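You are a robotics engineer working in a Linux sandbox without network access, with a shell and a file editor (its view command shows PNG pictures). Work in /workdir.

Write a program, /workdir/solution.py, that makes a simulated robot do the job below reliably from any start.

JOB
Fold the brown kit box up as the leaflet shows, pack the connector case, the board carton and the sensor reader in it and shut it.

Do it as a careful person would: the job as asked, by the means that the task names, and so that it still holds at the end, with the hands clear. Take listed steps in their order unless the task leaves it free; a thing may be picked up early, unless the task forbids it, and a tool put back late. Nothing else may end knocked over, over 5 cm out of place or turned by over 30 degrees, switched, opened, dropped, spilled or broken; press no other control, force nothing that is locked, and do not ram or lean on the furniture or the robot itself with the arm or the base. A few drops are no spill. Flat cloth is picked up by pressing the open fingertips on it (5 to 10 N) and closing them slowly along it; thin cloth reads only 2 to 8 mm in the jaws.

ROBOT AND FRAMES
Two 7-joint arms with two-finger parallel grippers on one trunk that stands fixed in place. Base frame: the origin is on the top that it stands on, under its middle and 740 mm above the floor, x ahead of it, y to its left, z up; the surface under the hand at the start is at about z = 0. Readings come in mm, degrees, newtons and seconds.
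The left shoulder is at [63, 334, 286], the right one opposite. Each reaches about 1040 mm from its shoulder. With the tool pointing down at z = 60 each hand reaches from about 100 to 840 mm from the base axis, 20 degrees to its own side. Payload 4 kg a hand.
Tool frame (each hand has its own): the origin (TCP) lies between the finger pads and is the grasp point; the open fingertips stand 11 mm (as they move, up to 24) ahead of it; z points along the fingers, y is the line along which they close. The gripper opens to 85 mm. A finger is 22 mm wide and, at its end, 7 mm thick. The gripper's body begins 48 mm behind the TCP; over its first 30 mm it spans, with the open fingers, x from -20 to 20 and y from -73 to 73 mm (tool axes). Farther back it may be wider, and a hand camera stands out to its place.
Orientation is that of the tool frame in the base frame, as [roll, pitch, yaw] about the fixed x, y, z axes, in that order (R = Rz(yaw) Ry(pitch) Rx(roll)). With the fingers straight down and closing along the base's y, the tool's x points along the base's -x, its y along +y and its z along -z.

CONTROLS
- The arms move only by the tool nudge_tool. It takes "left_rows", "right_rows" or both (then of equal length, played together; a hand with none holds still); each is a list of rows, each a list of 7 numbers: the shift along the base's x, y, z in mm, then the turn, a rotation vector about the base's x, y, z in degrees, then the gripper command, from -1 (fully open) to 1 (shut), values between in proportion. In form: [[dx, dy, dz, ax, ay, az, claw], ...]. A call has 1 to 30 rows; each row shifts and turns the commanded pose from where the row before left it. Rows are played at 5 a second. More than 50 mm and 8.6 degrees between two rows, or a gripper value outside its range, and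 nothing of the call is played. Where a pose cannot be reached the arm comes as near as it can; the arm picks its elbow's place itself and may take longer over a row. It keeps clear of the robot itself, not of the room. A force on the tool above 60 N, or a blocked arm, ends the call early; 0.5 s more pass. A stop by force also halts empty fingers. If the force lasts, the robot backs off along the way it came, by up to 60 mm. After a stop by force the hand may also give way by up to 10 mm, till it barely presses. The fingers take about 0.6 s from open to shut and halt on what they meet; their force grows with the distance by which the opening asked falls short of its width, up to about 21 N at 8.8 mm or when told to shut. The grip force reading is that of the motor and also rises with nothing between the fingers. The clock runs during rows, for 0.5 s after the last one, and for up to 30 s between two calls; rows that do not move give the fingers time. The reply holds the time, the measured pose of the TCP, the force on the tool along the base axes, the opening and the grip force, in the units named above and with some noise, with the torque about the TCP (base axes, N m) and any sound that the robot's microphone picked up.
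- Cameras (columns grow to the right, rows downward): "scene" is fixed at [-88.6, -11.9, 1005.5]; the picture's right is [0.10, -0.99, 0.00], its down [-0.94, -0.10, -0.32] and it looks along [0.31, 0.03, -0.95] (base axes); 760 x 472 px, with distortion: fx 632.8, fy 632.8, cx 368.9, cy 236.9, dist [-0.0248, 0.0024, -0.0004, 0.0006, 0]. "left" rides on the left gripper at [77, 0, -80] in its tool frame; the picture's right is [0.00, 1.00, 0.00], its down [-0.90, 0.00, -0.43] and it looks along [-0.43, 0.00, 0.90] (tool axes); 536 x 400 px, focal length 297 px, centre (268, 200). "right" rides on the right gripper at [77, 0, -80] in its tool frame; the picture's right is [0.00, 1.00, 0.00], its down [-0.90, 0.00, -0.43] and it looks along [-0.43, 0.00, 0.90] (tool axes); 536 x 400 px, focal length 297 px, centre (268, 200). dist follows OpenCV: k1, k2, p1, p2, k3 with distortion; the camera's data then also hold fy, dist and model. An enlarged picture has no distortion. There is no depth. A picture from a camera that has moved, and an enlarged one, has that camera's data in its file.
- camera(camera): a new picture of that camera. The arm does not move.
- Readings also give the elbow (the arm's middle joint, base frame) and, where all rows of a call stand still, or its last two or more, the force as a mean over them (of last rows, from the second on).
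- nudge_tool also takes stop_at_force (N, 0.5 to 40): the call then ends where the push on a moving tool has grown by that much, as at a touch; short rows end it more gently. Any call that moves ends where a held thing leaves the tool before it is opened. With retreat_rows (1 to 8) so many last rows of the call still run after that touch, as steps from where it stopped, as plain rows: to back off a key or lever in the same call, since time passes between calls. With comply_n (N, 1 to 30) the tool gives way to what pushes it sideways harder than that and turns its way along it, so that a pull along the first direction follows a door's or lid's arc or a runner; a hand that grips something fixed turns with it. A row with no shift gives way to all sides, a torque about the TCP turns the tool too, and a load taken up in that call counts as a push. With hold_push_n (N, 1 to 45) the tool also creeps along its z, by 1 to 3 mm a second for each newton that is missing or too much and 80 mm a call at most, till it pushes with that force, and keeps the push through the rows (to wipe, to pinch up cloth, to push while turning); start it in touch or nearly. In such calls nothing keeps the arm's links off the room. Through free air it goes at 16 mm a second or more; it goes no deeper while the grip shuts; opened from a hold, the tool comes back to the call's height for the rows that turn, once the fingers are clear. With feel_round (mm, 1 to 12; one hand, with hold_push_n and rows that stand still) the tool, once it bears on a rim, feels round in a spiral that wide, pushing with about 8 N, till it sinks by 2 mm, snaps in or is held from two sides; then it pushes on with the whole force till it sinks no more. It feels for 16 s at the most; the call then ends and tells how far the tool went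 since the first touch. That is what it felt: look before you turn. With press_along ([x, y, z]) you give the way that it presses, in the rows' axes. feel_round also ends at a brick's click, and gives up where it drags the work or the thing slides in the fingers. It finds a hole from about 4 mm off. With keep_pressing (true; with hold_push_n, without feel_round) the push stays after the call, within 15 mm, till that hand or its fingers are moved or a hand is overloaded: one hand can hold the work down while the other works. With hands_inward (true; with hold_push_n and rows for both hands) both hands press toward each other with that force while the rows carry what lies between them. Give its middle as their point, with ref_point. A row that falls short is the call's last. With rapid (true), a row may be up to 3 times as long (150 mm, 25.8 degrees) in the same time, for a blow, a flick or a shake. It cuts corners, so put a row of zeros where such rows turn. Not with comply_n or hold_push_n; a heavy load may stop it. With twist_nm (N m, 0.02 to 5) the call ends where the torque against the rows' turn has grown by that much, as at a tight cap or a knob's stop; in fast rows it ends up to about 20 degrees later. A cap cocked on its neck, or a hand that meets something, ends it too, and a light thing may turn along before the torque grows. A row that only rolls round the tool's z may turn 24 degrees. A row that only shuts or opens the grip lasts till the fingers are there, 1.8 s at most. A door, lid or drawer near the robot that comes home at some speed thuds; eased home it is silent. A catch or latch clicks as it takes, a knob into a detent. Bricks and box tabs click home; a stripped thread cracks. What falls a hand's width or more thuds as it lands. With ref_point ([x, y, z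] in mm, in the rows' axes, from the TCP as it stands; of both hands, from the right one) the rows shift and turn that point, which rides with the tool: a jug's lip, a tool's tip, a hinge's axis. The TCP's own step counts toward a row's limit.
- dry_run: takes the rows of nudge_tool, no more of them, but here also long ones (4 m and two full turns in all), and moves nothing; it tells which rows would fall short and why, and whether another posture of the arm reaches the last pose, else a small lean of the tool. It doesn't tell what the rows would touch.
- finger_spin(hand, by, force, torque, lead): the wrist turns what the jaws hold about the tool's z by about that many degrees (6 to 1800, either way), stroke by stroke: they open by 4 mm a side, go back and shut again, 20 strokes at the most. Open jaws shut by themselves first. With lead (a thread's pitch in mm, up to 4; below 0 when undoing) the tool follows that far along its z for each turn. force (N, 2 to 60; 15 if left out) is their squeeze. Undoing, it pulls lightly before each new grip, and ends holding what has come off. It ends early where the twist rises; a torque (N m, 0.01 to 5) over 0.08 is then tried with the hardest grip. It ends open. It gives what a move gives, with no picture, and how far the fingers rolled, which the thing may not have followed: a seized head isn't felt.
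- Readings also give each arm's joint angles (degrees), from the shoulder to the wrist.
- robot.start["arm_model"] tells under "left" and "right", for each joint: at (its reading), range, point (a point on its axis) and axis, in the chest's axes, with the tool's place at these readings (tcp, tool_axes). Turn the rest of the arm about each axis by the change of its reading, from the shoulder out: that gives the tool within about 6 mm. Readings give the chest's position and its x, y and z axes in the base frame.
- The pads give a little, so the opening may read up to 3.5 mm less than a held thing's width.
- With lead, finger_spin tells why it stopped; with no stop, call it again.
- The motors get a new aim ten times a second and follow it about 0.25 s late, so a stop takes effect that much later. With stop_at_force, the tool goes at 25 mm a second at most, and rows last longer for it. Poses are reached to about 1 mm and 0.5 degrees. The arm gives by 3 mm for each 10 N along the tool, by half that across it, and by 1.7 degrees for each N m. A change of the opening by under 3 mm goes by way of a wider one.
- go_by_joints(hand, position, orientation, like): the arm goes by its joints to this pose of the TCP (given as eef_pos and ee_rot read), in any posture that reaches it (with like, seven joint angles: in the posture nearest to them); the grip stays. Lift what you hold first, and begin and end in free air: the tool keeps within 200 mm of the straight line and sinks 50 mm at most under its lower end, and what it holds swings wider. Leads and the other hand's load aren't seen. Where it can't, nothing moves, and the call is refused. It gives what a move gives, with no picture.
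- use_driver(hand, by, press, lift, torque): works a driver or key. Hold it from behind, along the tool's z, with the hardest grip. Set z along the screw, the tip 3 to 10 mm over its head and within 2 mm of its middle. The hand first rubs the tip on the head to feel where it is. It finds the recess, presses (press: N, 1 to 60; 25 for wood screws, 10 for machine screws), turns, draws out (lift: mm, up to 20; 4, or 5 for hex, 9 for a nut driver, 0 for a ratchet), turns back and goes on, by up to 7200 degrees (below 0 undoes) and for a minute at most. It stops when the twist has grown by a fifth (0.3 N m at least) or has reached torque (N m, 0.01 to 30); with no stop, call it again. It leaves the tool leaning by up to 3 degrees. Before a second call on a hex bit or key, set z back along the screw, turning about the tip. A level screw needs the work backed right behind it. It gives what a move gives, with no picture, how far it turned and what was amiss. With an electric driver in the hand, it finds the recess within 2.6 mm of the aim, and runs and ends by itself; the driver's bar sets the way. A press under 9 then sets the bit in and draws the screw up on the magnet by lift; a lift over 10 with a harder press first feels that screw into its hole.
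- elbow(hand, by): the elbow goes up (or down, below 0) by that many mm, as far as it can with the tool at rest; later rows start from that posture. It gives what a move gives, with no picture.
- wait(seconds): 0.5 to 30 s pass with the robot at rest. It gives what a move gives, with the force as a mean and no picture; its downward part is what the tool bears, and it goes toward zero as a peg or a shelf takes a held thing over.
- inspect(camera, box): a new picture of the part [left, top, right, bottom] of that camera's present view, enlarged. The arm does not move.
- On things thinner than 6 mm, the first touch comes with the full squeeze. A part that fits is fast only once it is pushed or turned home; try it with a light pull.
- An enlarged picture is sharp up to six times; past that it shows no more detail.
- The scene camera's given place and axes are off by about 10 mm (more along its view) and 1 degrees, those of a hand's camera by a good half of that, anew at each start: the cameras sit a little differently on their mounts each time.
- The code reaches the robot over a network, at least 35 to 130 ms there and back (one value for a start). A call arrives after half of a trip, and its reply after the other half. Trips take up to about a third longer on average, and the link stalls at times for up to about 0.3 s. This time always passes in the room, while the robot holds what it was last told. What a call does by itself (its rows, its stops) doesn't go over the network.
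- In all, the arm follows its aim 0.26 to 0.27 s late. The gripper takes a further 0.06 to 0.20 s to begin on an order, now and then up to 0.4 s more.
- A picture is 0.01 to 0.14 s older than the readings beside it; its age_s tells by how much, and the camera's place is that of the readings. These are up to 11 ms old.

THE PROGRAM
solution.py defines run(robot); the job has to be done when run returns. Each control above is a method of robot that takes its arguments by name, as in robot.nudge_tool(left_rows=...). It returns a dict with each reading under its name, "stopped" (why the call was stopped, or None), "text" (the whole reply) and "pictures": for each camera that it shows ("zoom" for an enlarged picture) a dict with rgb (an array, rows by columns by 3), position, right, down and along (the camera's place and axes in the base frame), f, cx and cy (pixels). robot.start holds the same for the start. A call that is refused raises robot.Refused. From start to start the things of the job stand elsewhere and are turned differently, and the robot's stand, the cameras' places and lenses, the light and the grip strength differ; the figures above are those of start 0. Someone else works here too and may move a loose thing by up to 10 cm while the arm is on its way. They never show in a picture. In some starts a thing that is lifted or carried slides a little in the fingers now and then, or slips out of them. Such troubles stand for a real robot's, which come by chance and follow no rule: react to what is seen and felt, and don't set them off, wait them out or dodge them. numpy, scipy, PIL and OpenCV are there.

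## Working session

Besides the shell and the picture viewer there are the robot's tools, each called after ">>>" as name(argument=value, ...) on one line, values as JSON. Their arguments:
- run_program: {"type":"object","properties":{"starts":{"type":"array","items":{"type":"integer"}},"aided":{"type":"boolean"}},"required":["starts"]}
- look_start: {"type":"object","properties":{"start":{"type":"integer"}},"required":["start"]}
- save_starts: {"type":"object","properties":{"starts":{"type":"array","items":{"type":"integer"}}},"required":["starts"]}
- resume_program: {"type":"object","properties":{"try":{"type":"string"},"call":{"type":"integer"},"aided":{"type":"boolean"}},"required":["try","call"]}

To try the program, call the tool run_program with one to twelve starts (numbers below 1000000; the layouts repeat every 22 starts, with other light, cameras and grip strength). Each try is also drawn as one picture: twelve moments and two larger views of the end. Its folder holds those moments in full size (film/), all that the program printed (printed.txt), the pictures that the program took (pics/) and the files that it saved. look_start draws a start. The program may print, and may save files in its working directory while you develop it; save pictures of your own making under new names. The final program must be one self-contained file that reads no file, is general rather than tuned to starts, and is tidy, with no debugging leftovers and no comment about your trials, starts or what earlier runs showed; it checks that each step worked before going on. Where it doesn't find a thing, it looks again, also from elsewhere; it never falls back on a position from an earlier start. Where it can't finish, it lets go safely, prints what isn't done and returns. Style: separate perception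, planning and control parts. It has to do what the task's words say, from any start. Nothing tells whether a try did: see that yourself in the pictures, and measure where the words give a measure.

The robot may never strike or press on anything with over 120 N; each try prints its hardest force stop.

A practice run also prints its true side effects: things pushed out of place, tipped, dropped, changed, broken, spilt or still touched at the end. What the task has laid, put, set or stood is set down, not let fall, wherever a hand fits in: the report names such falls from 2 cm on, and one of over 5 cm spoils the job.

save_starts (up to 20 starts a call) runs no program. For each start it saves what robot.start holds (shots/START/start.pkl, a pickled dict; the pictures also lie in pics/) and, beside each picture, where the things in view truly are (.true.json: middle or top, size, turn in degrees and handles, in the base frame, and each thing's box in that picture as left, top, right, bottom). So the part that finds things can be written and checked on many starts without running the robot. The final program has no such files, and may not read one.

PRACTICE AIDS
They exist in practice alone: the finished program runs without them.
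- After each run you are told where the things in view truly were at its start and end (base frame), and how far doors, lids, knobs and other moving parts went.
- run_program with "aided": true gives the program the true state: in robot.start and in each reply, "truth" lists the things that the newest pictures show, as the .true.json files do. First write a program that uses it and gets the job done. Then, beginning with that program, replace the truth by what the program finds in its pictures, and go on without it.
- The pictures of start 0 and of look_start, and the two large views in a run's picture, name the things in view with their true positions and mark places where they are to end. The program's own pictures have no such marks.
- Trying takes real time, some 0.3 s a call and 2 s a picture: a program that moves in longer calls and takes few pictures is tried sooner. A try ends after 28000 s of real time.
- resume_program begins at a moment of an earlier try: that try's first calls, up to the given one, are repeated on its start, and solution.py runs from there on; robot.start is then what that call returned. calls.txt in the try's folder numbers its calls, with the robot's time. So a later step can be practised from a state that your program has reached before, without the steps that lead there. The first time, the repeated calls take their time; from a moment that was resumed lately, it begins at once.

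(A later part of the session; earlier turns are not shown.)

```bash
cd /workdir && cat fin/a_geom.py fin/c_arm.py
```

```text
"""Fold the brown kit box, pack the connector case, the board carton and the sensor reader, and shut it.

Parts: geometry, perception, planning, control, and the job made of them.  Lengths are in mm, angles in degrees.
"""
import contextlib
import functools
import itertools
import re
from collections import namedtuple

import cv2
import numpy as np
from scipy.optimize import least_squares
from scipy.spatial.transform import Rotation

# --------------------------------------------------------------------------
# Geometry
# --------------------------------------------------------------------------

HANDS = LEFT, RIGHT = "left", "right"
UP = np.array([0.0, 0.0, 1.0])
PAD_HALF_WIDTH, PAD_THICKNESS, FULL_OPENING, MAX_ROWS = 11.0, 6.5, 85.0, 30

Pose = namedtuple("Pose", "p R w")  # TCP, tool axes, opening


class Fault(Exception):
    """A step did not go as planned."""


def unit(v):
    v = np.asarray(v, float)
    return v / np.linalg.norm(v, axis=-1, keepdims=True)


def polar(radius, degrees):
    return radius * np.cos(np.radians(degrees)), radius * np.sin(np.radians(degrees))


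def heading(degrees):
    return np.array([*polar(1.0, degrees), 0.0])


def azimuth(v):
    return float(np.degrees(np.arctan2(v[1], v[0])))


def wrap(degrees, period=360.0):
    return (degrees + period / 2) % period - period / 2


def turn(rotation_vector):
    """Matrix of a rotation vector."""
    return cv2.Rodrigues(np.radians(np.asarray(rotation_vector, float)))[0]


def turn_vector(R):
    return Rotation.from_matrix(R).as_rotvec(degrees=True)


def other(hand):
    return LEFT if hand == RIGHT else RIGHT


def tool_axes(cam, lean=(0.0, 0.0)):
    """Fingers down, camera side toward azimuth cam, wrist leaning by the level vector lean."""
    x = heading(cam)
    return turn([-lean[1], lean[0], 0.0]) @ np.column_stack([x, np.cross(-UP, x), -UP])


def cam_and_lean(R):
    """The inverse of tool_axes."""
    back = -R[:, 2]
    flat = np.hypot(back[0], back[1])
    lean = back[:2] * (np.degrees(np.arctan2(flat, back[2])) / max(flat, 1e-9))
    return azimuth(turn([lean[1], -lean[0], 0.0]) @ R[:, 0]), lean


def finger_length(opening):
    """How far the fingertips stand ahead of the TCP."""
    return float(np.interp(opening, [0, 10, 20, 30, 42, 55, 65, 75, 85],
                           [24, 24, 23.7, 23, 21.7, 19.6, 17.3, 14.5, 11]))


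def tip_pose(point, R, w=0.0, offset=0.0):
    """The fingertips' middle (plus offset along tool y) over point, their lowest corner at its height."""
    p = np.asarray(point, float) - R @ [0.0, offset, finger_length(w)]
    drop = PAD_HALF_WIDTH * abs(R[2, 0]) + (w / 2 + PAD_THICKNESS) * abs(R[2, 1]) - finger_length(w) * R[2, 2]
    return Pose(np.array([p[0], p[1], point[2] + drop]), R, w)


def raised(pose, by):
    return pose._replace(p=pose.p + by * UP)


class Frame:
    """Level axes u, v of a thing on the bench; yaw is the azimuth of u."""

    def __init__(self, x, y, yaw):
        self.centre, self.yaw = np.array([x, y, 0.0]), float(yaw)
        self.axes = np.column_stack([heading(yaw), heading(yaw + 90), UP])

    def world(self, points):
        return self.centre + np.asarray(points, float) @ self.axes.T

    def local(self, points):
        return (np.asarray(points, float) - self.centre) @ self.axes

    def place(self, pose):
        """A pose given in these axes, in the base frame."""
        return Pose(self.world(pose.p), self.axes @ pose.R, pose.w)

    def tip(self, point, cam, lean=(0.0, 0.0), w=0.0):
        return self.place(tip_pose(point, tool_axes(cam, lean), w))

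    def toward(self, goal, t):
        centre = self.centre + t * (goal.centre - self.centre)
        return Frame(centre[0], centre[1], self.yaw + t * wrap(goal.yaw - self.yaw))

    def apart(self, frame, radius):
        """How far a point at that radius may lie from its place in the other frame."""
        return np.linalg.norm(self.centre - frame.centre) + radius * np.radians(abs(wrap(self.yaw - frame.yaw)))


# The blank, with v toward the lid.  It is worked with u pointing away from the robot, hence "far" and "near".
CARD, CREASE_Z = 3.0, 1.5
BASE_U, BASE_V, SIDE_V, LID_U, LID_V = 76.5, 56.6, 53.3, 72.0, 198.7
SIDES = {"far": 1, "near": -1}
ENDS = {"back": 1, "front": -1}

Panel = namedtuple("Panel", "parent hinge out outline")  # out: azimuth from the hinge to the free edge


def mirrored(half):
    return half + [(-u, v) for u, v in half[::-1]]


def blank_panels():
    panels = {
        "base": Panel(None, None, None, mirrored([(BASE_U, -BASE_V), (BASE_U, BASE_V)])),
        "front wall": Panel("base", (0, -BASE_V), -90, mirrored([(76.5, -BASE_V), (76.5, -96)])),
        "wall top": Panel("front wall", (0, -96), -90, mirrored([(73.3, -96), (73.3, -103)])),
        "inner wall": Panel("wall top", (0, -103), -90, mirrored([(73.3, -103), (70.3, -138.3)])),
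        "back wall": Panel("base", (0, BASE_V), 90, mirrored([(76.5, BASE_V), (76.5, 95.6)])),
        "lid": Panel("back wall", (0, 95.6), 90, mirrored([(72.7, 95.6), (72.7, 199.5)])),
        "flap": Panel("lid", (0, LID_V), 90, mirrored([(67, LID_V), (55.6, 229.7)]))}
    for side, s in SIDES.items():
        def flipped(outline):
            return [(s * u, v) for u, v in outline]
        panels[f"{side} side"] = Panel("base", (s * BASE_U, 0), 90 - 90 * s, flipped(
            [(BASE_U, -SIDE_V), (115.5, -SIDE_V), (115.5, SIDE_V), (BASE_U, SIDE_V)]))
        panels[f"{side} wing"] = Panel("lid", (s * LID_U, 0), 90 - 90 * s, flipped(
            [(LID_U, 101), (84, 107.8), (95, 119.8), (102.7, 138.5), (102.7, 180.9), (LID_U, 192.1)]))
        for end, t in ENDS.items():
            reach = 99.7 if t > 0 else 102.7
            panels[f"{side} {end} ear"] = Panel(f"{side} side", (0, t * SIDE_V), 90 * t, flipped(
                [(79.5, t * SIDE_V), (113.6, t * SIDE_V), (113.6, t * (reach - 20)),
                 (103, t * reach), (79.5, t * reach)]))
    return panels


PANELS = blank_panels()
BLANK_CORNERS = np.array([(u, v, 0.0) for panel in PANELS.values() for u, v in panel.outline])


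def placements(frame, angles):
    """Rotation and shift that take each panel from the flat blank to its place."""
    placed = {"base": (frame.axes, frame.centre)}
    for name, panel in list(PANELS.items())[1:]:
        R, t = placed[panel.parent]
        fold, hinge = turn(heading(panel.out - 90) * angles[name]), np.array([*panel.hinge, CREASE_Z])
        placed[name] = R @ fold, t + R @ (hinge - fold @ hinge)
    return placed


ITEM_HEIGHT = 17.0
ITEMS = {"connector case": (32.0, 70.0), "board carton": (48.0, 62.0), "sensor reader": (28.0, 66.0)}

# --------------------------------------------------------------------------
# Planning
# --------------------------------------------------------------------------

UPPER_ARM, FOREARM, WRIST = 421.0, 314.0, 310.0
LAMP_DIRECTION, LAMP_UNDERSIDE, LAMP_LEAN = heading(-42), 455.0, 0.18  # a panel over the bench's right end
LAMP_FROM_BENCH_END = 764.0  # along that direction, from the point of the left end that is abreast of the robot
COLUMN_MARGIN = 13.0  # that the controller keeps from the arms' upright first links
TURNING_PLACES = [(270, 140), (200, 60), (330, 230)]  # for the left hand; mirrored for the right


def spheres_at(pose):
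    """The gripper as spheres (x, y, z, radius)."""
    w, tip = pose.w, finger_length(pose.w)
    spheres = [(0, 0, -58, 22), (0, 0, -95, 42), (-22, 0, -105, 36), (77, 0, -92, 24), (52, 0, -108, 24)]
    for s in (-1, 1):
        spheres += [(0, s * (w / 2 + 3), tip - 11, 12), (0, s * (w / 2 + 5), tip - 28, 12),
                    (0, s * (w / 2 + 16), -22, 17), (0, s * (33 + 0.25 * w), -43, 20),
                    (0, s * (42 + 0.1 * w), -62, 21), (0, s * 25, -72, 23)]
    spheres = np.array(spheres, float)
    return np.column_stack([pose.p + spheres[:, :3] @ pose.R.T, spheres[:, 3]])


def chain(a, b, radius, count):
    return np.column_stack([np.linspace(a, b, count), np.full(count, float(radius))])


def gap(a, b):
    """Smallest distance between two sets of spheres."""
    distance = np.linalg.norm(a[:, None, :3] - b[None, :, :3], axis=2)
    return float((distance - a[:, 3:] - b[:, 3]).min())


class Arm:
    """Kinematics of one arm; like the controller, it follows the tool with the least joint motion."""

    def __init__(self, model, chest):
        self.q0 = np.array(model["at"], float)
        self.points = np.array(model["point"], float) + chest
        self.axes = np.array([unit(a) for a in model["axis"]])
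        self.tcp = np.array(model["tcp"], float) + chest
        self.tool = np.array(model["tool_axes"], float).T
        self.limits = np.array(model["range"], float)
        self.shoulder = self.points[1]
        self.column = chain(self.points[0] * [1, 1, 0], self.shoulder, 46, 13)

    def forward(self, q):
        R, t = np.eye(3), np.zeros(3)
        points, axes = np.empty((7, 3)), np.empty((7, 3))
        for i in range(7):
            points[i], axes[i] = R @ self.points[i] + t, R @ self.axes[i]
            step = turn(axes[i] * (q[i] - self.q0[i]))
            t, R = step @ (t - points[i]) + points[i], step @ R
        return R @ self.tcp + t, R @ self.tool, points, axes

    def follow(self, q, pose, rounds=10, mobility=1.0):
        """Joint angles at a pose near that of q, or None."""
        for _ in range(rounds):
            p, R, points, axes = self.forward(q)
            error = np.r_[pose.p - p, 300 * cv2.Rodrigues(pose.R @ R.T)[0][:, 0]]
            if np.abs(error).max() < 0.5:
                return q
            J = np.vstack([np.cross(axes, p - points).T, 300 * axes.T]) * mobility
            step = mobility * (J.T @ np.linalg.solve(J @ J.T + 25 * np.eye(6), error))
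            q = q + np.degrees(step * min(1.0, 0.4 / np.abs(step).max()))
        return None

    def posture(self, pose, elbow_limit):
        """Joint angles at a pose with the elbow up, but no farther than that toward the lamp; or None."""
        wrist = pose.p - WRIST * pose.R[:, 2] - self.shoulder
        span, side = np.linalg.norm(wrist), self.axes[0, 2]
        if not 200 < span < UPPER_ARM + FOREARM - 5:
            return None
        inner = np.degrees(np.arccos((UPPER_ARM ** 2 + span ** 2 - FOREARM ** 2) / (2 * UPPER_ARM * span)))
        q2 = np.degrees(np.arccos(wrist[2] / span)) - inner
        q4 = np.degrees(np.arccos((span ** 2 - UPPER_ARM ** 2 - FOREARM ** 2) / (2 * UPPER_ARM * FOREARM)))
        cam, lean = cam_and_lean(pose.R)
        seed = np.array([side * azimuth(wrist), q2, 0, q4, 0, 180 - q2 - q4 + lean @ unit(wrist[:2]),
                         side * wrap(cam - azimuth(wrist))])
        q = self.follow(seed, pose, 30, np.array([1, 1, 0.6, 1, 1, 1, 2]))
        for _ in range(12):
            if q is None or self.forward(q)[2][3] @ LAMP_DIRECTION < elbow_limit:
                break
            q = self.follow(q + [0, 0, 7, 0, 0, 0, 0], pose, 30, np.array([1, 1, 0, 1, 1, 1, 2]))
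        return q

    def slack(self, q):
        """Degrees left to the nearest joint limit."""
        return float(np.minimum(q - self.limits[:, 0], self.limits[:, 1] - q).min())

    def spheres(self, q, w):
        p, R, points, _ = self.forward(q)
        return np.vstack([spheres_at(Pose(p, R, w)), chain(p - 135 * R[:, 2], points[5], 47, 6),
                          chain(points[5], points[3], 52, 7), chain(points[3], points[1], 55, 8)[:-2]])

    def ease(self, point, room=285.0):
        """The least lean (base axes) that keeps the wrist that far from the shoulder with the fingertips at point."""
        away = np.asarray(point, float)[:2] - self.shoulder[:2]
        return unit(away) * np.degrees(np.arcsin(np.clip((room - np.linalg.norm(away)) / 334, 0, 0.8)))


def between(a, b, t):
    return Pose(a.p + t * (b.p - a.p), turn(t * turn_vector(b.R @ a.R.T)) @ a.R, a.w + t * (b.w - a.w))


def subdivide(starts, ways, step, max_turn=8.0):
    """One pose a row for each hand; the hands reach their n-th waypoints together."""
    rows = {hand: [] for hand in ways}
    last = dict(starts)
    for i in range(max(len(way) for way in ways.values())):
        goal = {hand: way[min(i, len(way) - 1)] for hand, way in ways.items()}
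        size = max(max(np.linalg.norm(goal[h].p - last[h].p) / step,
                       np.linalg.norm(turn_vector(goal[h].R @ last[h].R.T)) / max_turn) for h in ways)
        count = max(1, int(np.ceil(size - 1e-6)))
        for hand in ways:
            rows[hand] += [between(last[hand], goal[hand], (k + 1) / count) for k in range(count)]
        last.update(goal)
    return rows


Forecast = namedtuple("Forecast", "slack clearance q")


class Room:
    """The two arms and what they have to keep clear of."""

    def __init__(self, start):
        chest = np.array(start["chest position"], float)
        self.arms = {hand: Arm(start["arm_model"][hand], chest) for hand in HANDS}
        self.post = np.vstack([chain([0, 0, 10], [0, 0, 70], 47, 3), chain([-10, 0, 92], [42, 0, 92], 30, 4),
                               chain([0, 0, 120], [-70, 0, 800], 26, 22)])
        self.leaflet, self.bench_end = Frame(370, 0, 0), 510.0  # as cramped as can be, until they are seen
        self.box = np.zeros((1, 3))  # points along its edges

    def lamp_distance(self):
        return LAMP_FROM_BENCH_END + self.bench_end * LAMP_DIRECTION[1]

    def posture(self, hand, pose, spare=0.0):
        return self.arms[hand].posture(pose, min(self.lamp_distance() - 125, 320) - spare)

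    def body(self, q, widths):
        return np.vstack([self.post] + [part for hand, arm in self.arms.items()
                                        for part in (arm.column, arm.spheres(q[hand], widths[hand]))])

    def off_leaflet(self, points):
        u, v, z = self.leaflet.local(points).T
        across, up = polar(1.0, LEAFLET_LEAN)
        return np.maximum(z * up - u * across, np.abs(v) - LEAFLET_HALF_WIDTH - 10)

    def clearance(self, hand, body):
        """Distance of an arm from all that stands still."""
        above = body[:, 2] - LAMP_UNDERSIDE
        short = self.lamp_distance() - body[:, :3] @ LAMP_DIRECTION
        lamp = np.where(above > 0, short - LAMP_LEAN * above, np.hypot(np.maximum(short, 0), above))
        columns = min(gap(body, self.arms[other(hand)].column), gap(body[:-13], self.arms[hand].column))
        return min((np.minimum(lamp, self.off_leaflet(body[:, :3])) - body[:, 3]).min(), gap(body, self.post),
                   columns - COLUMN_MARGIN)

    def forecast(self, rows, q, widths, floor=-np.inf):
        """Least joint slack and clearance along rows of poses, and the joint angles at their end."""
        q = dict(q)
        bodies = {hand: self.arms[hand].spheres(q[hand], widths[hand]) for hand in HANDS}
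        slack = clearance = np.inf
        for i in range(len(next(iter(rows.values())))):
            for hand, poses in rows.items():
                arm = self.arms[hand]
                q[hand] = arm.follow(q[hand], poses[i])
                if q[hand] is None:
                    return Forecast(-np.inf, -np.inf, None)
                bodies[hand] = arm.spheres(q[hand], poses[i].w)
                slack = min(slack, arm.slack(q[hand]))
                clearance = min(clearance, self.clearance(hand, bodies[hand]))
            clearance = min(clearance, gap(bodies[LEFT], bodies[RIGHT]))
            if min(slack, clearance) < floor:
                break
        return Forecast(slack, clearance, q)


def flying_height(points, hand, *poses):
    """For the fingertips to pass over these points anywhere from the hand's own side to the poses."""
    side = 1 if hand == LEFT else -1
    inmost = min([60.0] + [side * pose.p[1] for pose in poses]) - 70
    return points[side * points[:, 1] > inmost, 2].max(initial=43.0) + 15


def route(room, q, starts, goals, widths, heights, spare):
    """Joint moves (hand, pose, angles), one arm at a time, that take the hands to their goals with room to spare."""
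    arms, stops, detours, sweeps = room.arms, {}, {}, {}
    for hand in HANDS:
        stops[hand, "start"] = starts[hand], q[hand]
        detours[hand] = [[]]
        goal = goals.get(hand, starts[hand])
        stops[hand, "goal"] = goal, room.posture(hand, goal, spare) if hand in goals else q[hand]
        for k, (x, y) in enumerate(TURNING_PLACES):
            place = np.array([x, y if hand == LEFT else -y, heights[hand] + 50])
            for name, pose in (("out", starts[hand]), ("in", goal)):
                via = Pose(place, tool_axes(cam_and_lean(pose.R)[0], arms[hand].ease(place)), pose.w)
                stops[hand, (name, k)] = via, room.posture(hand, via)
            detours[hand] += [[("out", k)], [("in", k)], [("out", k), ("in", k)]]

    def sweep(hand, a, b):
        if (hand, a, b) not in sweeps:
            qa, qb = stops[hand, a][1], stops[hand, b][1]
            if qa is None or qb is None or arms[hand].slack(qb) < 1 and b != "goal":
                sweeps[hand, a, b] = -np.inf, []
            else:
                count = int(np.abs((qb - qa) * [1, 1, 1, 1, 0.5, 0.7, 0.3]).max() / 4) + 2
                bodies = [arms[hand].spheres(angles, widths[hand]) for angles in np.linspace(qa, qb, count)]
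                lowest = min((body[:, 2] - body[:, 3]).min() for body in bodies[1:])
                clearance = min(room.clearance(hand, body) for body in bodies[1:])
                sweeps[hand, a, b] = min(clearance, lowest - heights[hand] + 30), bodies
        return sweeps[hand, a, b]

    plans = []
    for first in goals:
        second = other(first)
        for a, b in itertools.product(detours[first], detours[second] if second in goals else [[]]):
            a = [(first, name) for name in a + ["goal"]]
            b = [(second, name) for name in b + ["goal"]] if second in goals else []
            plans += [a + b] + ([a[:-1] + b + a[-1:]] if len(a) > 1 and b else [])
    best = -np.inf, None
    for plan in sorted(plans, key=len):
        at, score = {hand: "start" for hand in HANDS}, np.inf
        for hand, name in plan:
            own, bodies = sweep(hand, at[hand], name)
            score = min(score, own)
            if score > best[0]:
                still = arms[other(hand)].spheres(stops[other(hand), at[other(hand)]][1], widths[other(hand)])
                score = min([score] + [gap(body, still) for body in bodies[1:]])
            if score <= best[0]:
                break
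            at[hand] = name
        else:
            best = score + 1, plan
            if score > 6:
                break
    if best[0] < -3:
        raise Fault("no free way for the hands")
    return [(hand, *stops[hand, name]) for hand, name in best[1]]
```

```bash
cd /workdir && cat fin/d_plan.py fin/e_rig.py
```

```text
RESTS = {LEFT: Pose(np.array([290.0, 290.0, 210.0]), tool_axes(0), FULL_OPENING),
         RIGHT: Pose(np.array([235.0, -245.0, 185.0]), tool_axes(-45), FULL_OPENING)}


def lookout(room, hand, now, target):
    """A pose on the hand's own side, turned as little as may be, from which its camera sees the target."""
    p, cam = target * [1, 1, 0] + [0, 115 if hand == LEFT else -115, 180], cam_and_lean(now.R)[0]
    for turned in (0, 30, -30, 60, -60):
        lean = np.zeros(2)
        for _ in range(4):
            R = tool_axes(cam + turned, lean)
            lean = lean + np.degrees(R @ unit([-0.22, 0, 1]) - unit(target - p - R @ [77, 0, -80]))[:2]
            lean *= min(1.0, 13 / np.linalg.norm(lean))
        pose = Pose(p, tool_axes(cam + turned, lean), now.w)
        q = room.posture(hand, pose)
        if q is not None and room.arms[hand].slack(q) > 4 and abs(q[6]) < 160:
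            break
    return pose


FOLDING_PLACE, PACKING_PLACE = Frame(232, -30, 0), Frame(240, -52, 0)  # where both hands reach every crease
WING_U, WING_V = 102.6, 160.0
Carry = namedtuple("Carry", "frames grips spare")  # grips: the camera side and the added lean of each hand


def clamp(room, frame, grips, clear, height):
    """Both hands with their shut fingers that far from the wings' edges, hardly leaning across those."""
    poses = {}
    for hand, s in ((LEFT, -1), (RIGHT, 1)):
        cam, extra = grips[hand]
        point = (s * (WING_U + PAD_HALF_WIDTH + clear), WING_V, height)
        lean = room.arms[hand].ease(frame.world(point)) @ frame.axes[:2, :2]
        poses[hand] = frame.tip(point, cam, (s * np.clip(s * lean[0], -5, 2), np.clip(lean[1] + extra, -20, 20)))
    return poses


def carry_frames(room, start, goal, lead, swerve, fingers):
    """The blank's way, shifted lead times as fast as it is turned, with room for the fingers before the leaflet."""
    frames, outline = [], np.vstack([BLANK_CORNERS, [(s * (WING_U + fingers), WING_V, 0) for s in (-1, 1)]])
    for t in np.linspace(0, 1, 17)[1:]:
        x, y, _ = start.toward(goal, min(1.0, lead * t)).centre
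        frame = Frame(x, y + polar(swerve, 180 * t)[1], start.toward(goal, t).yaw)
        over = room.leaflet.local(frame.world(outline))[:, 0].max() + 6
        frames.append(Frame(*(frame.centre - max(over, 0) * room.leaflet.axes[:, 0])[:2], frame.yaw))
    return frames


@functools.lru_cache(maxsize=4)
def plan_carry(room, start, goal):
    """How to slide the blank between both hands."""
    best = -3.0, None
    choices = (32, 24, 18, 10), (0, 180), (0, 12), (0, -40), (1.0, 1.3, 1.7), (0, 60), (0, 180)
    for fingers, left, extra, swerve, lead, spare, right in itertools.product(*choices):
        frames = carry_frames(room, start, goal, lead, swerve, fingers)
        grips = {LEFT: (left, 0), RIGHT: (right, extra)}
        first = clamp(room, start, grips, 8, 55)
        q = {hand: room.posture(hand, first[hand], spare) for hand in HANDS}
        if any(angles is None for angles in q.values()):
            continue
        way = [clamp(room, start, grips, 8, 0)] + [clamp(room, frame, grips, 0, 0) for frame in frames]
        rows = subdivide(first, {hand: [poses[hand] for poses in way] for hand in HANDS}, 39.0)
        slack, clearance, _ = room.forecast(rows, q, dict.fromkeys(HANDS, 0.0), best[0] / 3)
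        if min(3 * slack, clearance) > best[0] + 0.5:
            best = min(3 * slack, clearance), Carry(frames, grips, spare)
        if best[0] > (7 if fingers > 30 else 0):
            break
    if best[1] is None:
        raise Fault("no way to slide the blank")
    return best[1]


def off_blank(frames, point):
    """How far a point on the bench is from the flat blank in any of these places."""
    return min(-cv2.pointPolygonTest(np.float32(panel.outline), tuple(frame.local(point)[:2].tolist()), True)
               for frame in frames for panel in PANELS.values())


def spare_room(place, way, point):
    """How far a point is from all that the blank and the fingers need at their working place and on the way there."""
    fingers = [np.linalg.norm(frame.world((s * (WING_U + 18), WING_V, 0))[:2] - point[:2]) - 20
               for frame in way for s in (-1, 1)]
    return min([off_blank([place], point) - 42] + fingers + [off_blank([frame], point) - 6 for frame in way[1:]])


def item_spheres(name, frame, z=0.0):
    points = item_points(name, frame, z + 9.5, 6)
    return np.column_stack([points, np.full(len(points), 8.0)])


def box_spheres(frame, angles):
    points = Shape(frame, angles).points[::2]
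    return np.column_stack([points, np.zeros(len(points))])


GRIP_HEIGHT = 4.0  # of the fingertips over an item's underside
SLIDE = ITEM_HEIGHT - GRIP_HEIGHT  # how far it can slide down before it leaves the fingers
OVER_CARD, OVER_ITEM, OVER_WALL, OVER_LID = 18.0, 33.0, 58.0, 150.0  # of that underside over the bench
PARKING = [Frame(x, y, 90) for x, y in ((322, 278), (322, 355), (325, -245), (240, 285), (240, 360), (245, -245))]
SLOTS = {"connector case": (-42.0, 3.0), "board carton": (34.0, 3.0), "sensor reader": (-8.0, 6.0)}
BY_SIDES, BY_ENDS = (90, -90), (0, 180)  # the camera sides, in an item's axes, of the grips that hold it so
PITCHES = [0] + [sign * pitch for pitch in (4, 9, 14, 20, 27, 36, 45) for sign in (1, -1)]
SPARES = {LEFT: (0,), RIGHT: (15, 80, 150)}  # for the elbow, off the lamp
Stage = namedtuple("Stage", "frame z")
# pitch, shift: the lean, and the step from the item's middle, to the camera side; roll: the lean across that
Grip = namedtuple("Grip", "hand cam pitch shift roll width spare")
CENTRED, ANYHOW = [(0, 0)], list(itertools.product((0, -0.6, 0.6, -0.95, 0.95), (0, -1, 1)))  # shares of shift, roll


def slot(box, name, packed):
    """An item's place in the box and the grips for it: its own place, unless the packed items leave no room there."""
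    (own, v), choices = SLOTS[name], []
    spans = [box.local(item_points(each, frame, 0))[:, 0] for each, frame in packed.items()]
    for cams, finger in ((BY_SIDES, 10), (BY_ENDS, 0)):
        half = ITEMS[name][0] / 2 + finger
        for u in np.arange(half - 68, 68.5 - half):
            free = min([6.0] + [max(span.min() - u, u - span.max()) - half for span in spans])
            choices.append((free - abs(u - own) / 50 + finger / 10, u, cams))
    _, u, cams = max(choices)
    return Stage(Frame(*box.world((u, v, 0))[:2], box.yaw), CARD), cams


def approach_opening(grip):
    return min(grip.width + 16, FULL_OPENING)


def holding(grip, stage, w):
    """The hand's pose with the item at that stage."""
    lean = grip.pitch * heading(grip.cam) + grip.roll * heading(grip.cam + 90)
    point = grip.shift * heading(grip.cam) + (stage.z + GRIP_HEIGHT) * UP
    return stage.frame.tip(point, grip.cam, lean[:2], grip.width)._replace(w=w)


def alike(a, b, distance, angle):
    """Whether an item lies much the same in two frames."""
    return np.linalg.norm(a.centre - b.centre) < distance and abs(wrap(a.yaw - b.yaw, 180)) < angle


def free_parking(room, name, place, way, others):
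    """Places on the bench where an item is out of the way."""
    return [frame for frame in PARKING if gap(item_spheres(name, frame), others) > 14
            and all(spare_room(place, way, point) > 8 and room.off_leaflet(point[None]) > 14
                    for point in item_spheres(name, frame)[::3, :3])]


def free_nearby(name, frame, others):
    """Places a little way from an item toward the bench's middle."""
    inward = azimuth(FOLDING_PLACE.centre - frame.centre)
    places = [Frame(*(frame.centre + 80 * heading(inward + off))[:2], frame.yaw) for off in (0, 35, -35, 70, -70)]
    return [place for place in places if place.centre[0] > 0 and gap(item_spheres(name, place), others) > 20]


def low_ways(grip, start, goal, box):
    """Ways for an item, the lower ones first; from behind the raised lid they lead round its far edge."""
    ways, middle = [], start.toward(goal, 0.5)
    wide = Frame(280, np.clip(middle.centre[1], -150, 150), middle.yaw)  # away from the shoulders
    for z in (OVER_CARD, OVER_ITEM, OVER_WALL):
        ways += [[Stage(frame, z) for frame in frames] for frames in ((start, goal), (start, wide, goal))]
    for u, z in ((122, OVER_WALL), (117, OVER_WALL), (122, 70.0), (122, 88.0)):
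        beside = [Frame(*box.world((*at, 0))[:2], box.yaw - grip.cam) for at in ((u - 25, 265), (u, 200), (u, 30))]
        ways.append([Stage(start, OVER_WALL)] + [Stage(frame, z) for frame in beside] + [Stage(goal, OVER_WALL)])
    return ways


def with_half_turns(stages):
    """With a stage added in the middle of each wide turn, which settles the way round."""
    result = stages[:1]
    for a, b in zip(stages, stages[1:]):
        wide = abs(wrap(b.frame.yaw - a.frame.yaw)) > 120
        result += [Stage(a.frame.toward(b.frame, 0.5), (a.z + b.z) / 2), b] if wide else [b]
    return result


def grip_options(room, name, start, goals, hands, cams, holds, failed):
    """Pairs of a grip and an end stage, the plainest first; grips that have failed come later."""
    options = []
    for hand, cam, pitch, (shift, roll), goal in itertools.product(hands, cams, PITCHES, holds, goals):
        width, length = ITEMS[name][::-1] if cam in BY_ENDS else ITEMS[name]
        for spare, about in itertools.product(SPARES[hand], (0, 180)):
            grip = Grip(hand, cam, pitch, shift * length / 2, roll * np.degrees(8 / width), width, spare)
            end = Frame(*goal.frame.centre[:2], goal.frame.yaw + about)
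            cost = (abs(pitch) + abs(grip.shift) + abs(grip.roll) + spare / 15 + 8 * (cam in BY_ENDS)
                    + 15 * failed.count(grip) + 40 * (hand != nearer_hand(start.frame))
                    + 2 * np.linalg.norm(room.arms[hand].ease(end.centre)) + start.frame.apart(end, 70) / 12)
            options.append((cost, grip, Stage(end, goal.z)))
    return [option[1:] for option in sorted(options, key=lambda option: option[0])]


def nearer_hand(frame):
    return LEFT if frame.centre[1] > 0 else RIGHT


def plan_move(room, name, start, options, box, things):
    """The first grip of the options, with its stages, that takes an item from the start to the end; or None."""
    resting, postures = {hand: room.posture(hand, RESTS[hand]) for hand in HANDS}, {}

    def above(grip, stage):
        pose = holding(grip, stage, approach_opening(grip))
        return raised(pose, flying_height(things, grip.hand, pose) + 10)

    def passes(grip, q, stages):
        way = [holding(grip, stage, grip.width) for stage in stages] + [above(grip, stages[-1])]
        rows = subdivide({grip.hand: above(grip, stages[0])}, {grip.hand: way}, 35.0)
        slack, clearance, _ = room.forecast(rows, {**resting, grip.hand: q}, dict.fromkeys(HANDS, FULL_OPENING), 2)
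        return slack > 2 and clearance > 2

    def posture_over(grip, stage):
        """Joint angles for the hand over that stage, if it can also go down to it; a slot has room for the fingers."""
        key = grip, *stage.frame.centre, stage.frame.yaw
        if key not in postures:
            body, is_slot = spheres_at(holding(grip, stage, approach_opening(grip))), stage is not start and stage.z > 0
            free = gap(body[:5], things) > 3 and (is_slot or gap(body, things[things[:, 2] > 6]) > -3)
            q = room.posture(grip.hand, above(grip, stage), grip.spare) if free else None
            postures[key] = q if q is not None and passes(grip, q, [stage]) else None
        return postures[key]

    def unhindered(grip, stages):
        for a, b in zip(stages, stages[1:]):
            for t in np.linspace(0, 1, int(a.frame.apart(b.frame, 70) / 12) + 2):
                stage = Stage(a.frame.toward(b.frame, t), a.z + t * (b.z - a.z))
                item = np.vstack([item_spheres(name, stage.frame, stage.z - slid) for slid in (0, SLIDE)])
                if (room.off_leaflet(item[:, :3]).min() < 12 or gap(item, room.post) < 8
                        or gap(np.vstack([item, spheres_at(holding(grip, stage, grip.width))]), things) < 3):
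                    return False
        return True

    for high, (grip, end) in itertools.product((False, True), options):
        q = posture_over(grip, start)
        if q is not None and posture_over(grip, end) is not None:
            over_all = [[start._replace(z=OVER_LID), end._replace(z=OVER_LID)]]
            for way in map(with_half_turns, over_all if high else low_ways(grip, start.frame, end.frame, box)):
                if unhindered(grip, way) and passes(grip, q, [start] + way + [end]):
                    return grip, [start] + way + [end]
    return None


# --------------------------------------------------------------------------
# Control
# --------------------------------------------------------------------------

def claw(opening):
    return float(np.clip(1 - 2 * opening / FULL_OPENING, -1, 1))


class Rig:
    """Moves the hands along waypoints and keeps track of what they were last told."""

    def __init__(self, robot, room):
        self.robot, self.room, self.reply, self.sounds = robot, room, robot.start, []
        self.aim = {hand: self.measured(hand) for hand in HANDS}
        self.sag = {hand: np.zeros(3) for hand in HANDS}  # from the controller's aim to ours

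    def measured(self, hand):
        R = Rotation.from_euler("xyz", self.reply[hand + "_ee_rot"], degrees=True).as_matrix()
        width = float(np.clip(self.reply[hand + "_width"], 0, FULL_OPENING))
        return Pose(np.array(self.reply[hand + "_eef_pos"], float), R, width)

    def force(self, hand):
        return np.array(self.reply[hand + "_ft_force"], float)

    def joints(self):
        return {hand: np.array(self.reply[hand + "_joint angles"], float) for hand in HANDS}

    def widths(self):
        return {hand: self.measured(hand).w for hand in HANDS}

    def call(self, name, **arguments):
        try:
            reply = getattr(self.robot, name)(**arguments)
        except self.robot.Refused as refusal:
            raise Fault(f"{name} was refused: {refusal}") from refusal
        if "left_eef_pos" in reply:
            self.reply = reply
        for line in reply["text"].splitlines():
            if "heard" in line:
                self.sounds += re.findall(r"\w+", line)
        return reply

    def view(self, hand):
        picture = self.call("camera", camera=hand)["pictures"][hand]
        return View(hand, picture, self.room.body(self.joints(), self.widths()))

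    def trim(self, *hands):
        """Count the next rows from where the hands truly are, which makes up for the arms' sag."""
        for hand in hands:
            self.sag[hand] = self.sag[hand] + self.measured(hand).p - self.aim[hand].p
            self.aim[hand] = self.measured(hand)._replace(w=self.aim[hand].w)

    def restart(self):
        """After a stop the controller aims at where the hands are."""
        for hand in HANDS:
            pose = self.measured(hand)
            self.aim[hand] = Pose(pose.p + self.sag[hand], pose.R, self.aim[hand].w)

    def go(self, ways, step=39.0, settle=0, **options):
        """Play waypoints (a pose or a list of them for each hand), step mm a row, then settle rows at rest."""
        ways = {hand: [way] if isinstance(way, Pose) else list(way) for hand, way in ways.items()}
        rows = subdivide({hand: self.aim[hand] for hand in ways}, ways, step)
        self.play({hand: poses + poses[-1:] * settle for hand, poses in rows.items()}, **options)

    def play(self, rows, carrying=False, **options):
        """Card that brushes both fingers counts as a held thing, so its leaving only matters when carrying."""
        while rows:
            steps = {}
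            for hand, poses in rows.items():
                poses = [self.aim[hand]] + poses[:MAX_ROWS]
                steps[hand + "_rows"] = [[*map(float, b.p - a.p), *map(float, turn_vector(b.R @ a.R.T)), claw(b.w)]
                                         for a, b in zip(poses, poses[1:])]
            reply = self.call("nudge_tool", **steps, **options)
            self.aim.update({hand: poses[:MAX_ROWS][-1] for hand, poses in rows.items()})
            if reply["stopped"] or "out of reach" in reply["text"]:
                self.restart()
                row = re.search(r"row (\d+)", reply["stopped"] or "")
                if carrying or not row or "left the tool" not in reply["stopped"]:
                    raise Fault(reply["stopped"] or "a pose was out of reach")
                done = min(int(row.group(1)), len(next(iter(rows.values())))) - 1
                first = subdivide(self.aim, {hand: [poses[done]] for hand, poses in rows.items()}, 20.0)
                rows = {hand: first[hand] + poses[done + 1:] for hand, poses in rows.items()}
            else:
                rows = {hand: poses[MAX_ROWS:] for hand, poses in rows.items() if poses[MAX_ROWS:]}

    def press(self, hand, force):
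        """Press down with a hand and keep that up until it moves again."""
        still = [[0.0] * 6 + [claw(self.aim[hand].w)]] * 5
        self.call("nudge_tool", **{hand + "_rows": still},
                  hold_push_n=force, press_along=[0, 0, -1], keep_pressing=True)

    def swing(self, hand, pose, q):
        """Move one arm by its joints."""
        self.call("go_by_joints", hand=hand, position=[float(a) for a in pose.p], like=[float(a) for a in q],
                  orientation=[float(a) for a in Rotation.from_matrix(pose.R).as_euler("xyz", degrees=True)])
        self.aim[hand], self.sag[hand] = pose._replace(w=self.aim[hand].w), np.zeros(3)
        if self.reply["stopped"]:
            self.restart()
            raise Fault(self.reply["stopped"])

    def forecast(self, ways):
        return self.room.forecast(subdivide(self.aim, ways, 39.0), self.joints(), self.widths())

    def fly(self, goals, spare=0.0, lowest=0.0):
        """Take the hands through free air to the goals, the right elbow by spare mm more off the lamp."""
        room = self.room
        heights = {hand: max(lowest, flying_height(room.box, hand, self.aim[hand], goals.get(hand, self.aim[hand])))
                   for hand in HANDS}

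        def aloft(hand, pose):
            return raised(pose, max(0.0, heights[hand] + 24 - pose.p[2]))

        def risen(hand):
            """Straight above where a hand is; stood upright if its wrist would meet something."""
            pose = aloft(hand, self.aim[hand])
            upright = pose._replace(R=tool_axes(cam_and_lean(pose.R)[0], room.arms[hand].ease(pose.p)))
            return max(pose, upright, key=lambda goal: min(0, *self.forecast({hand: [goal]})[:2]))
        up = {hand: risen(hand) for hand in goals}
        above = {hand: aloft(hand, goal) for hand, goal in goals.items()}
        postures = {hand: room.posture(hand, pose, spare) for hand, pose in above.items()}
        if any(q is None for q in postures.values()):
            raise Fault("a pose is out of reach")
        direct = {hand: [up[hand], above[hand], goals[hand]] for hand in goals}
        slack, clearance, q = self.forecast(direct)
        if slack > 2 and clearance > 5 and all(np.abs(q[h] - postures[h])[[0, 2]].max() < 6 for h in goals):
            return self.go(direct, settle=1)
        if any(up[hand].p[2] > self.aim[hand].p[2] + 2 for hand in goals):
            self.go(up)
        widths = {hand: max(self.aim[hand].w, goals.get(hand, self.aim[hand]).w) for hand in HANDS}
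        for hand, pose, q in route(room, self.joints(), self.aim, above, widths, heights, spare):
            self.swing(hand, pose, q)
        self.go(goals, settle=1)

    def lift(self, *hands, by=45.0):
        self.go({hand: [raised(self.aim[hand], 9), raised(self.aim[hand], by)] for hand in hands}, 20)

    def lower(self, hand, goal):
        """Lower what a hand holds till it bears, a little past the goal at most; tell how far above that it is."""
        with contextlib.suppress(Fault):
            self.go({hand: raised(goal, -4)}, 5, carrying=True, stop_at_force=4)
        return self.aim[hand].p[2] - goal.p[2]

    def withdraw(self):
        """Let go of whatever is in the fingers, and lift the hands that are low as far as they go freely."""
        for hand in HANDS:
            width = self.measured(hand).w
            if width > self.aim[hand].w + 3:
                with contextlib.suppress(Fault):
                    self.go({hand: self.aim[hand]._replace(w=min(width + 8, FULL_OPENING))}, settle=3)
        for hand in sorted(HANDS, key=lambda hand: self.force(hand)[2]):
            if self.aim[hand].p[2] < 150:
                with contextlib.suppress(Fault):
                    self.go({hand: raised(self.aim[hand], 60)}, 5, stop_at_force=25)
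```

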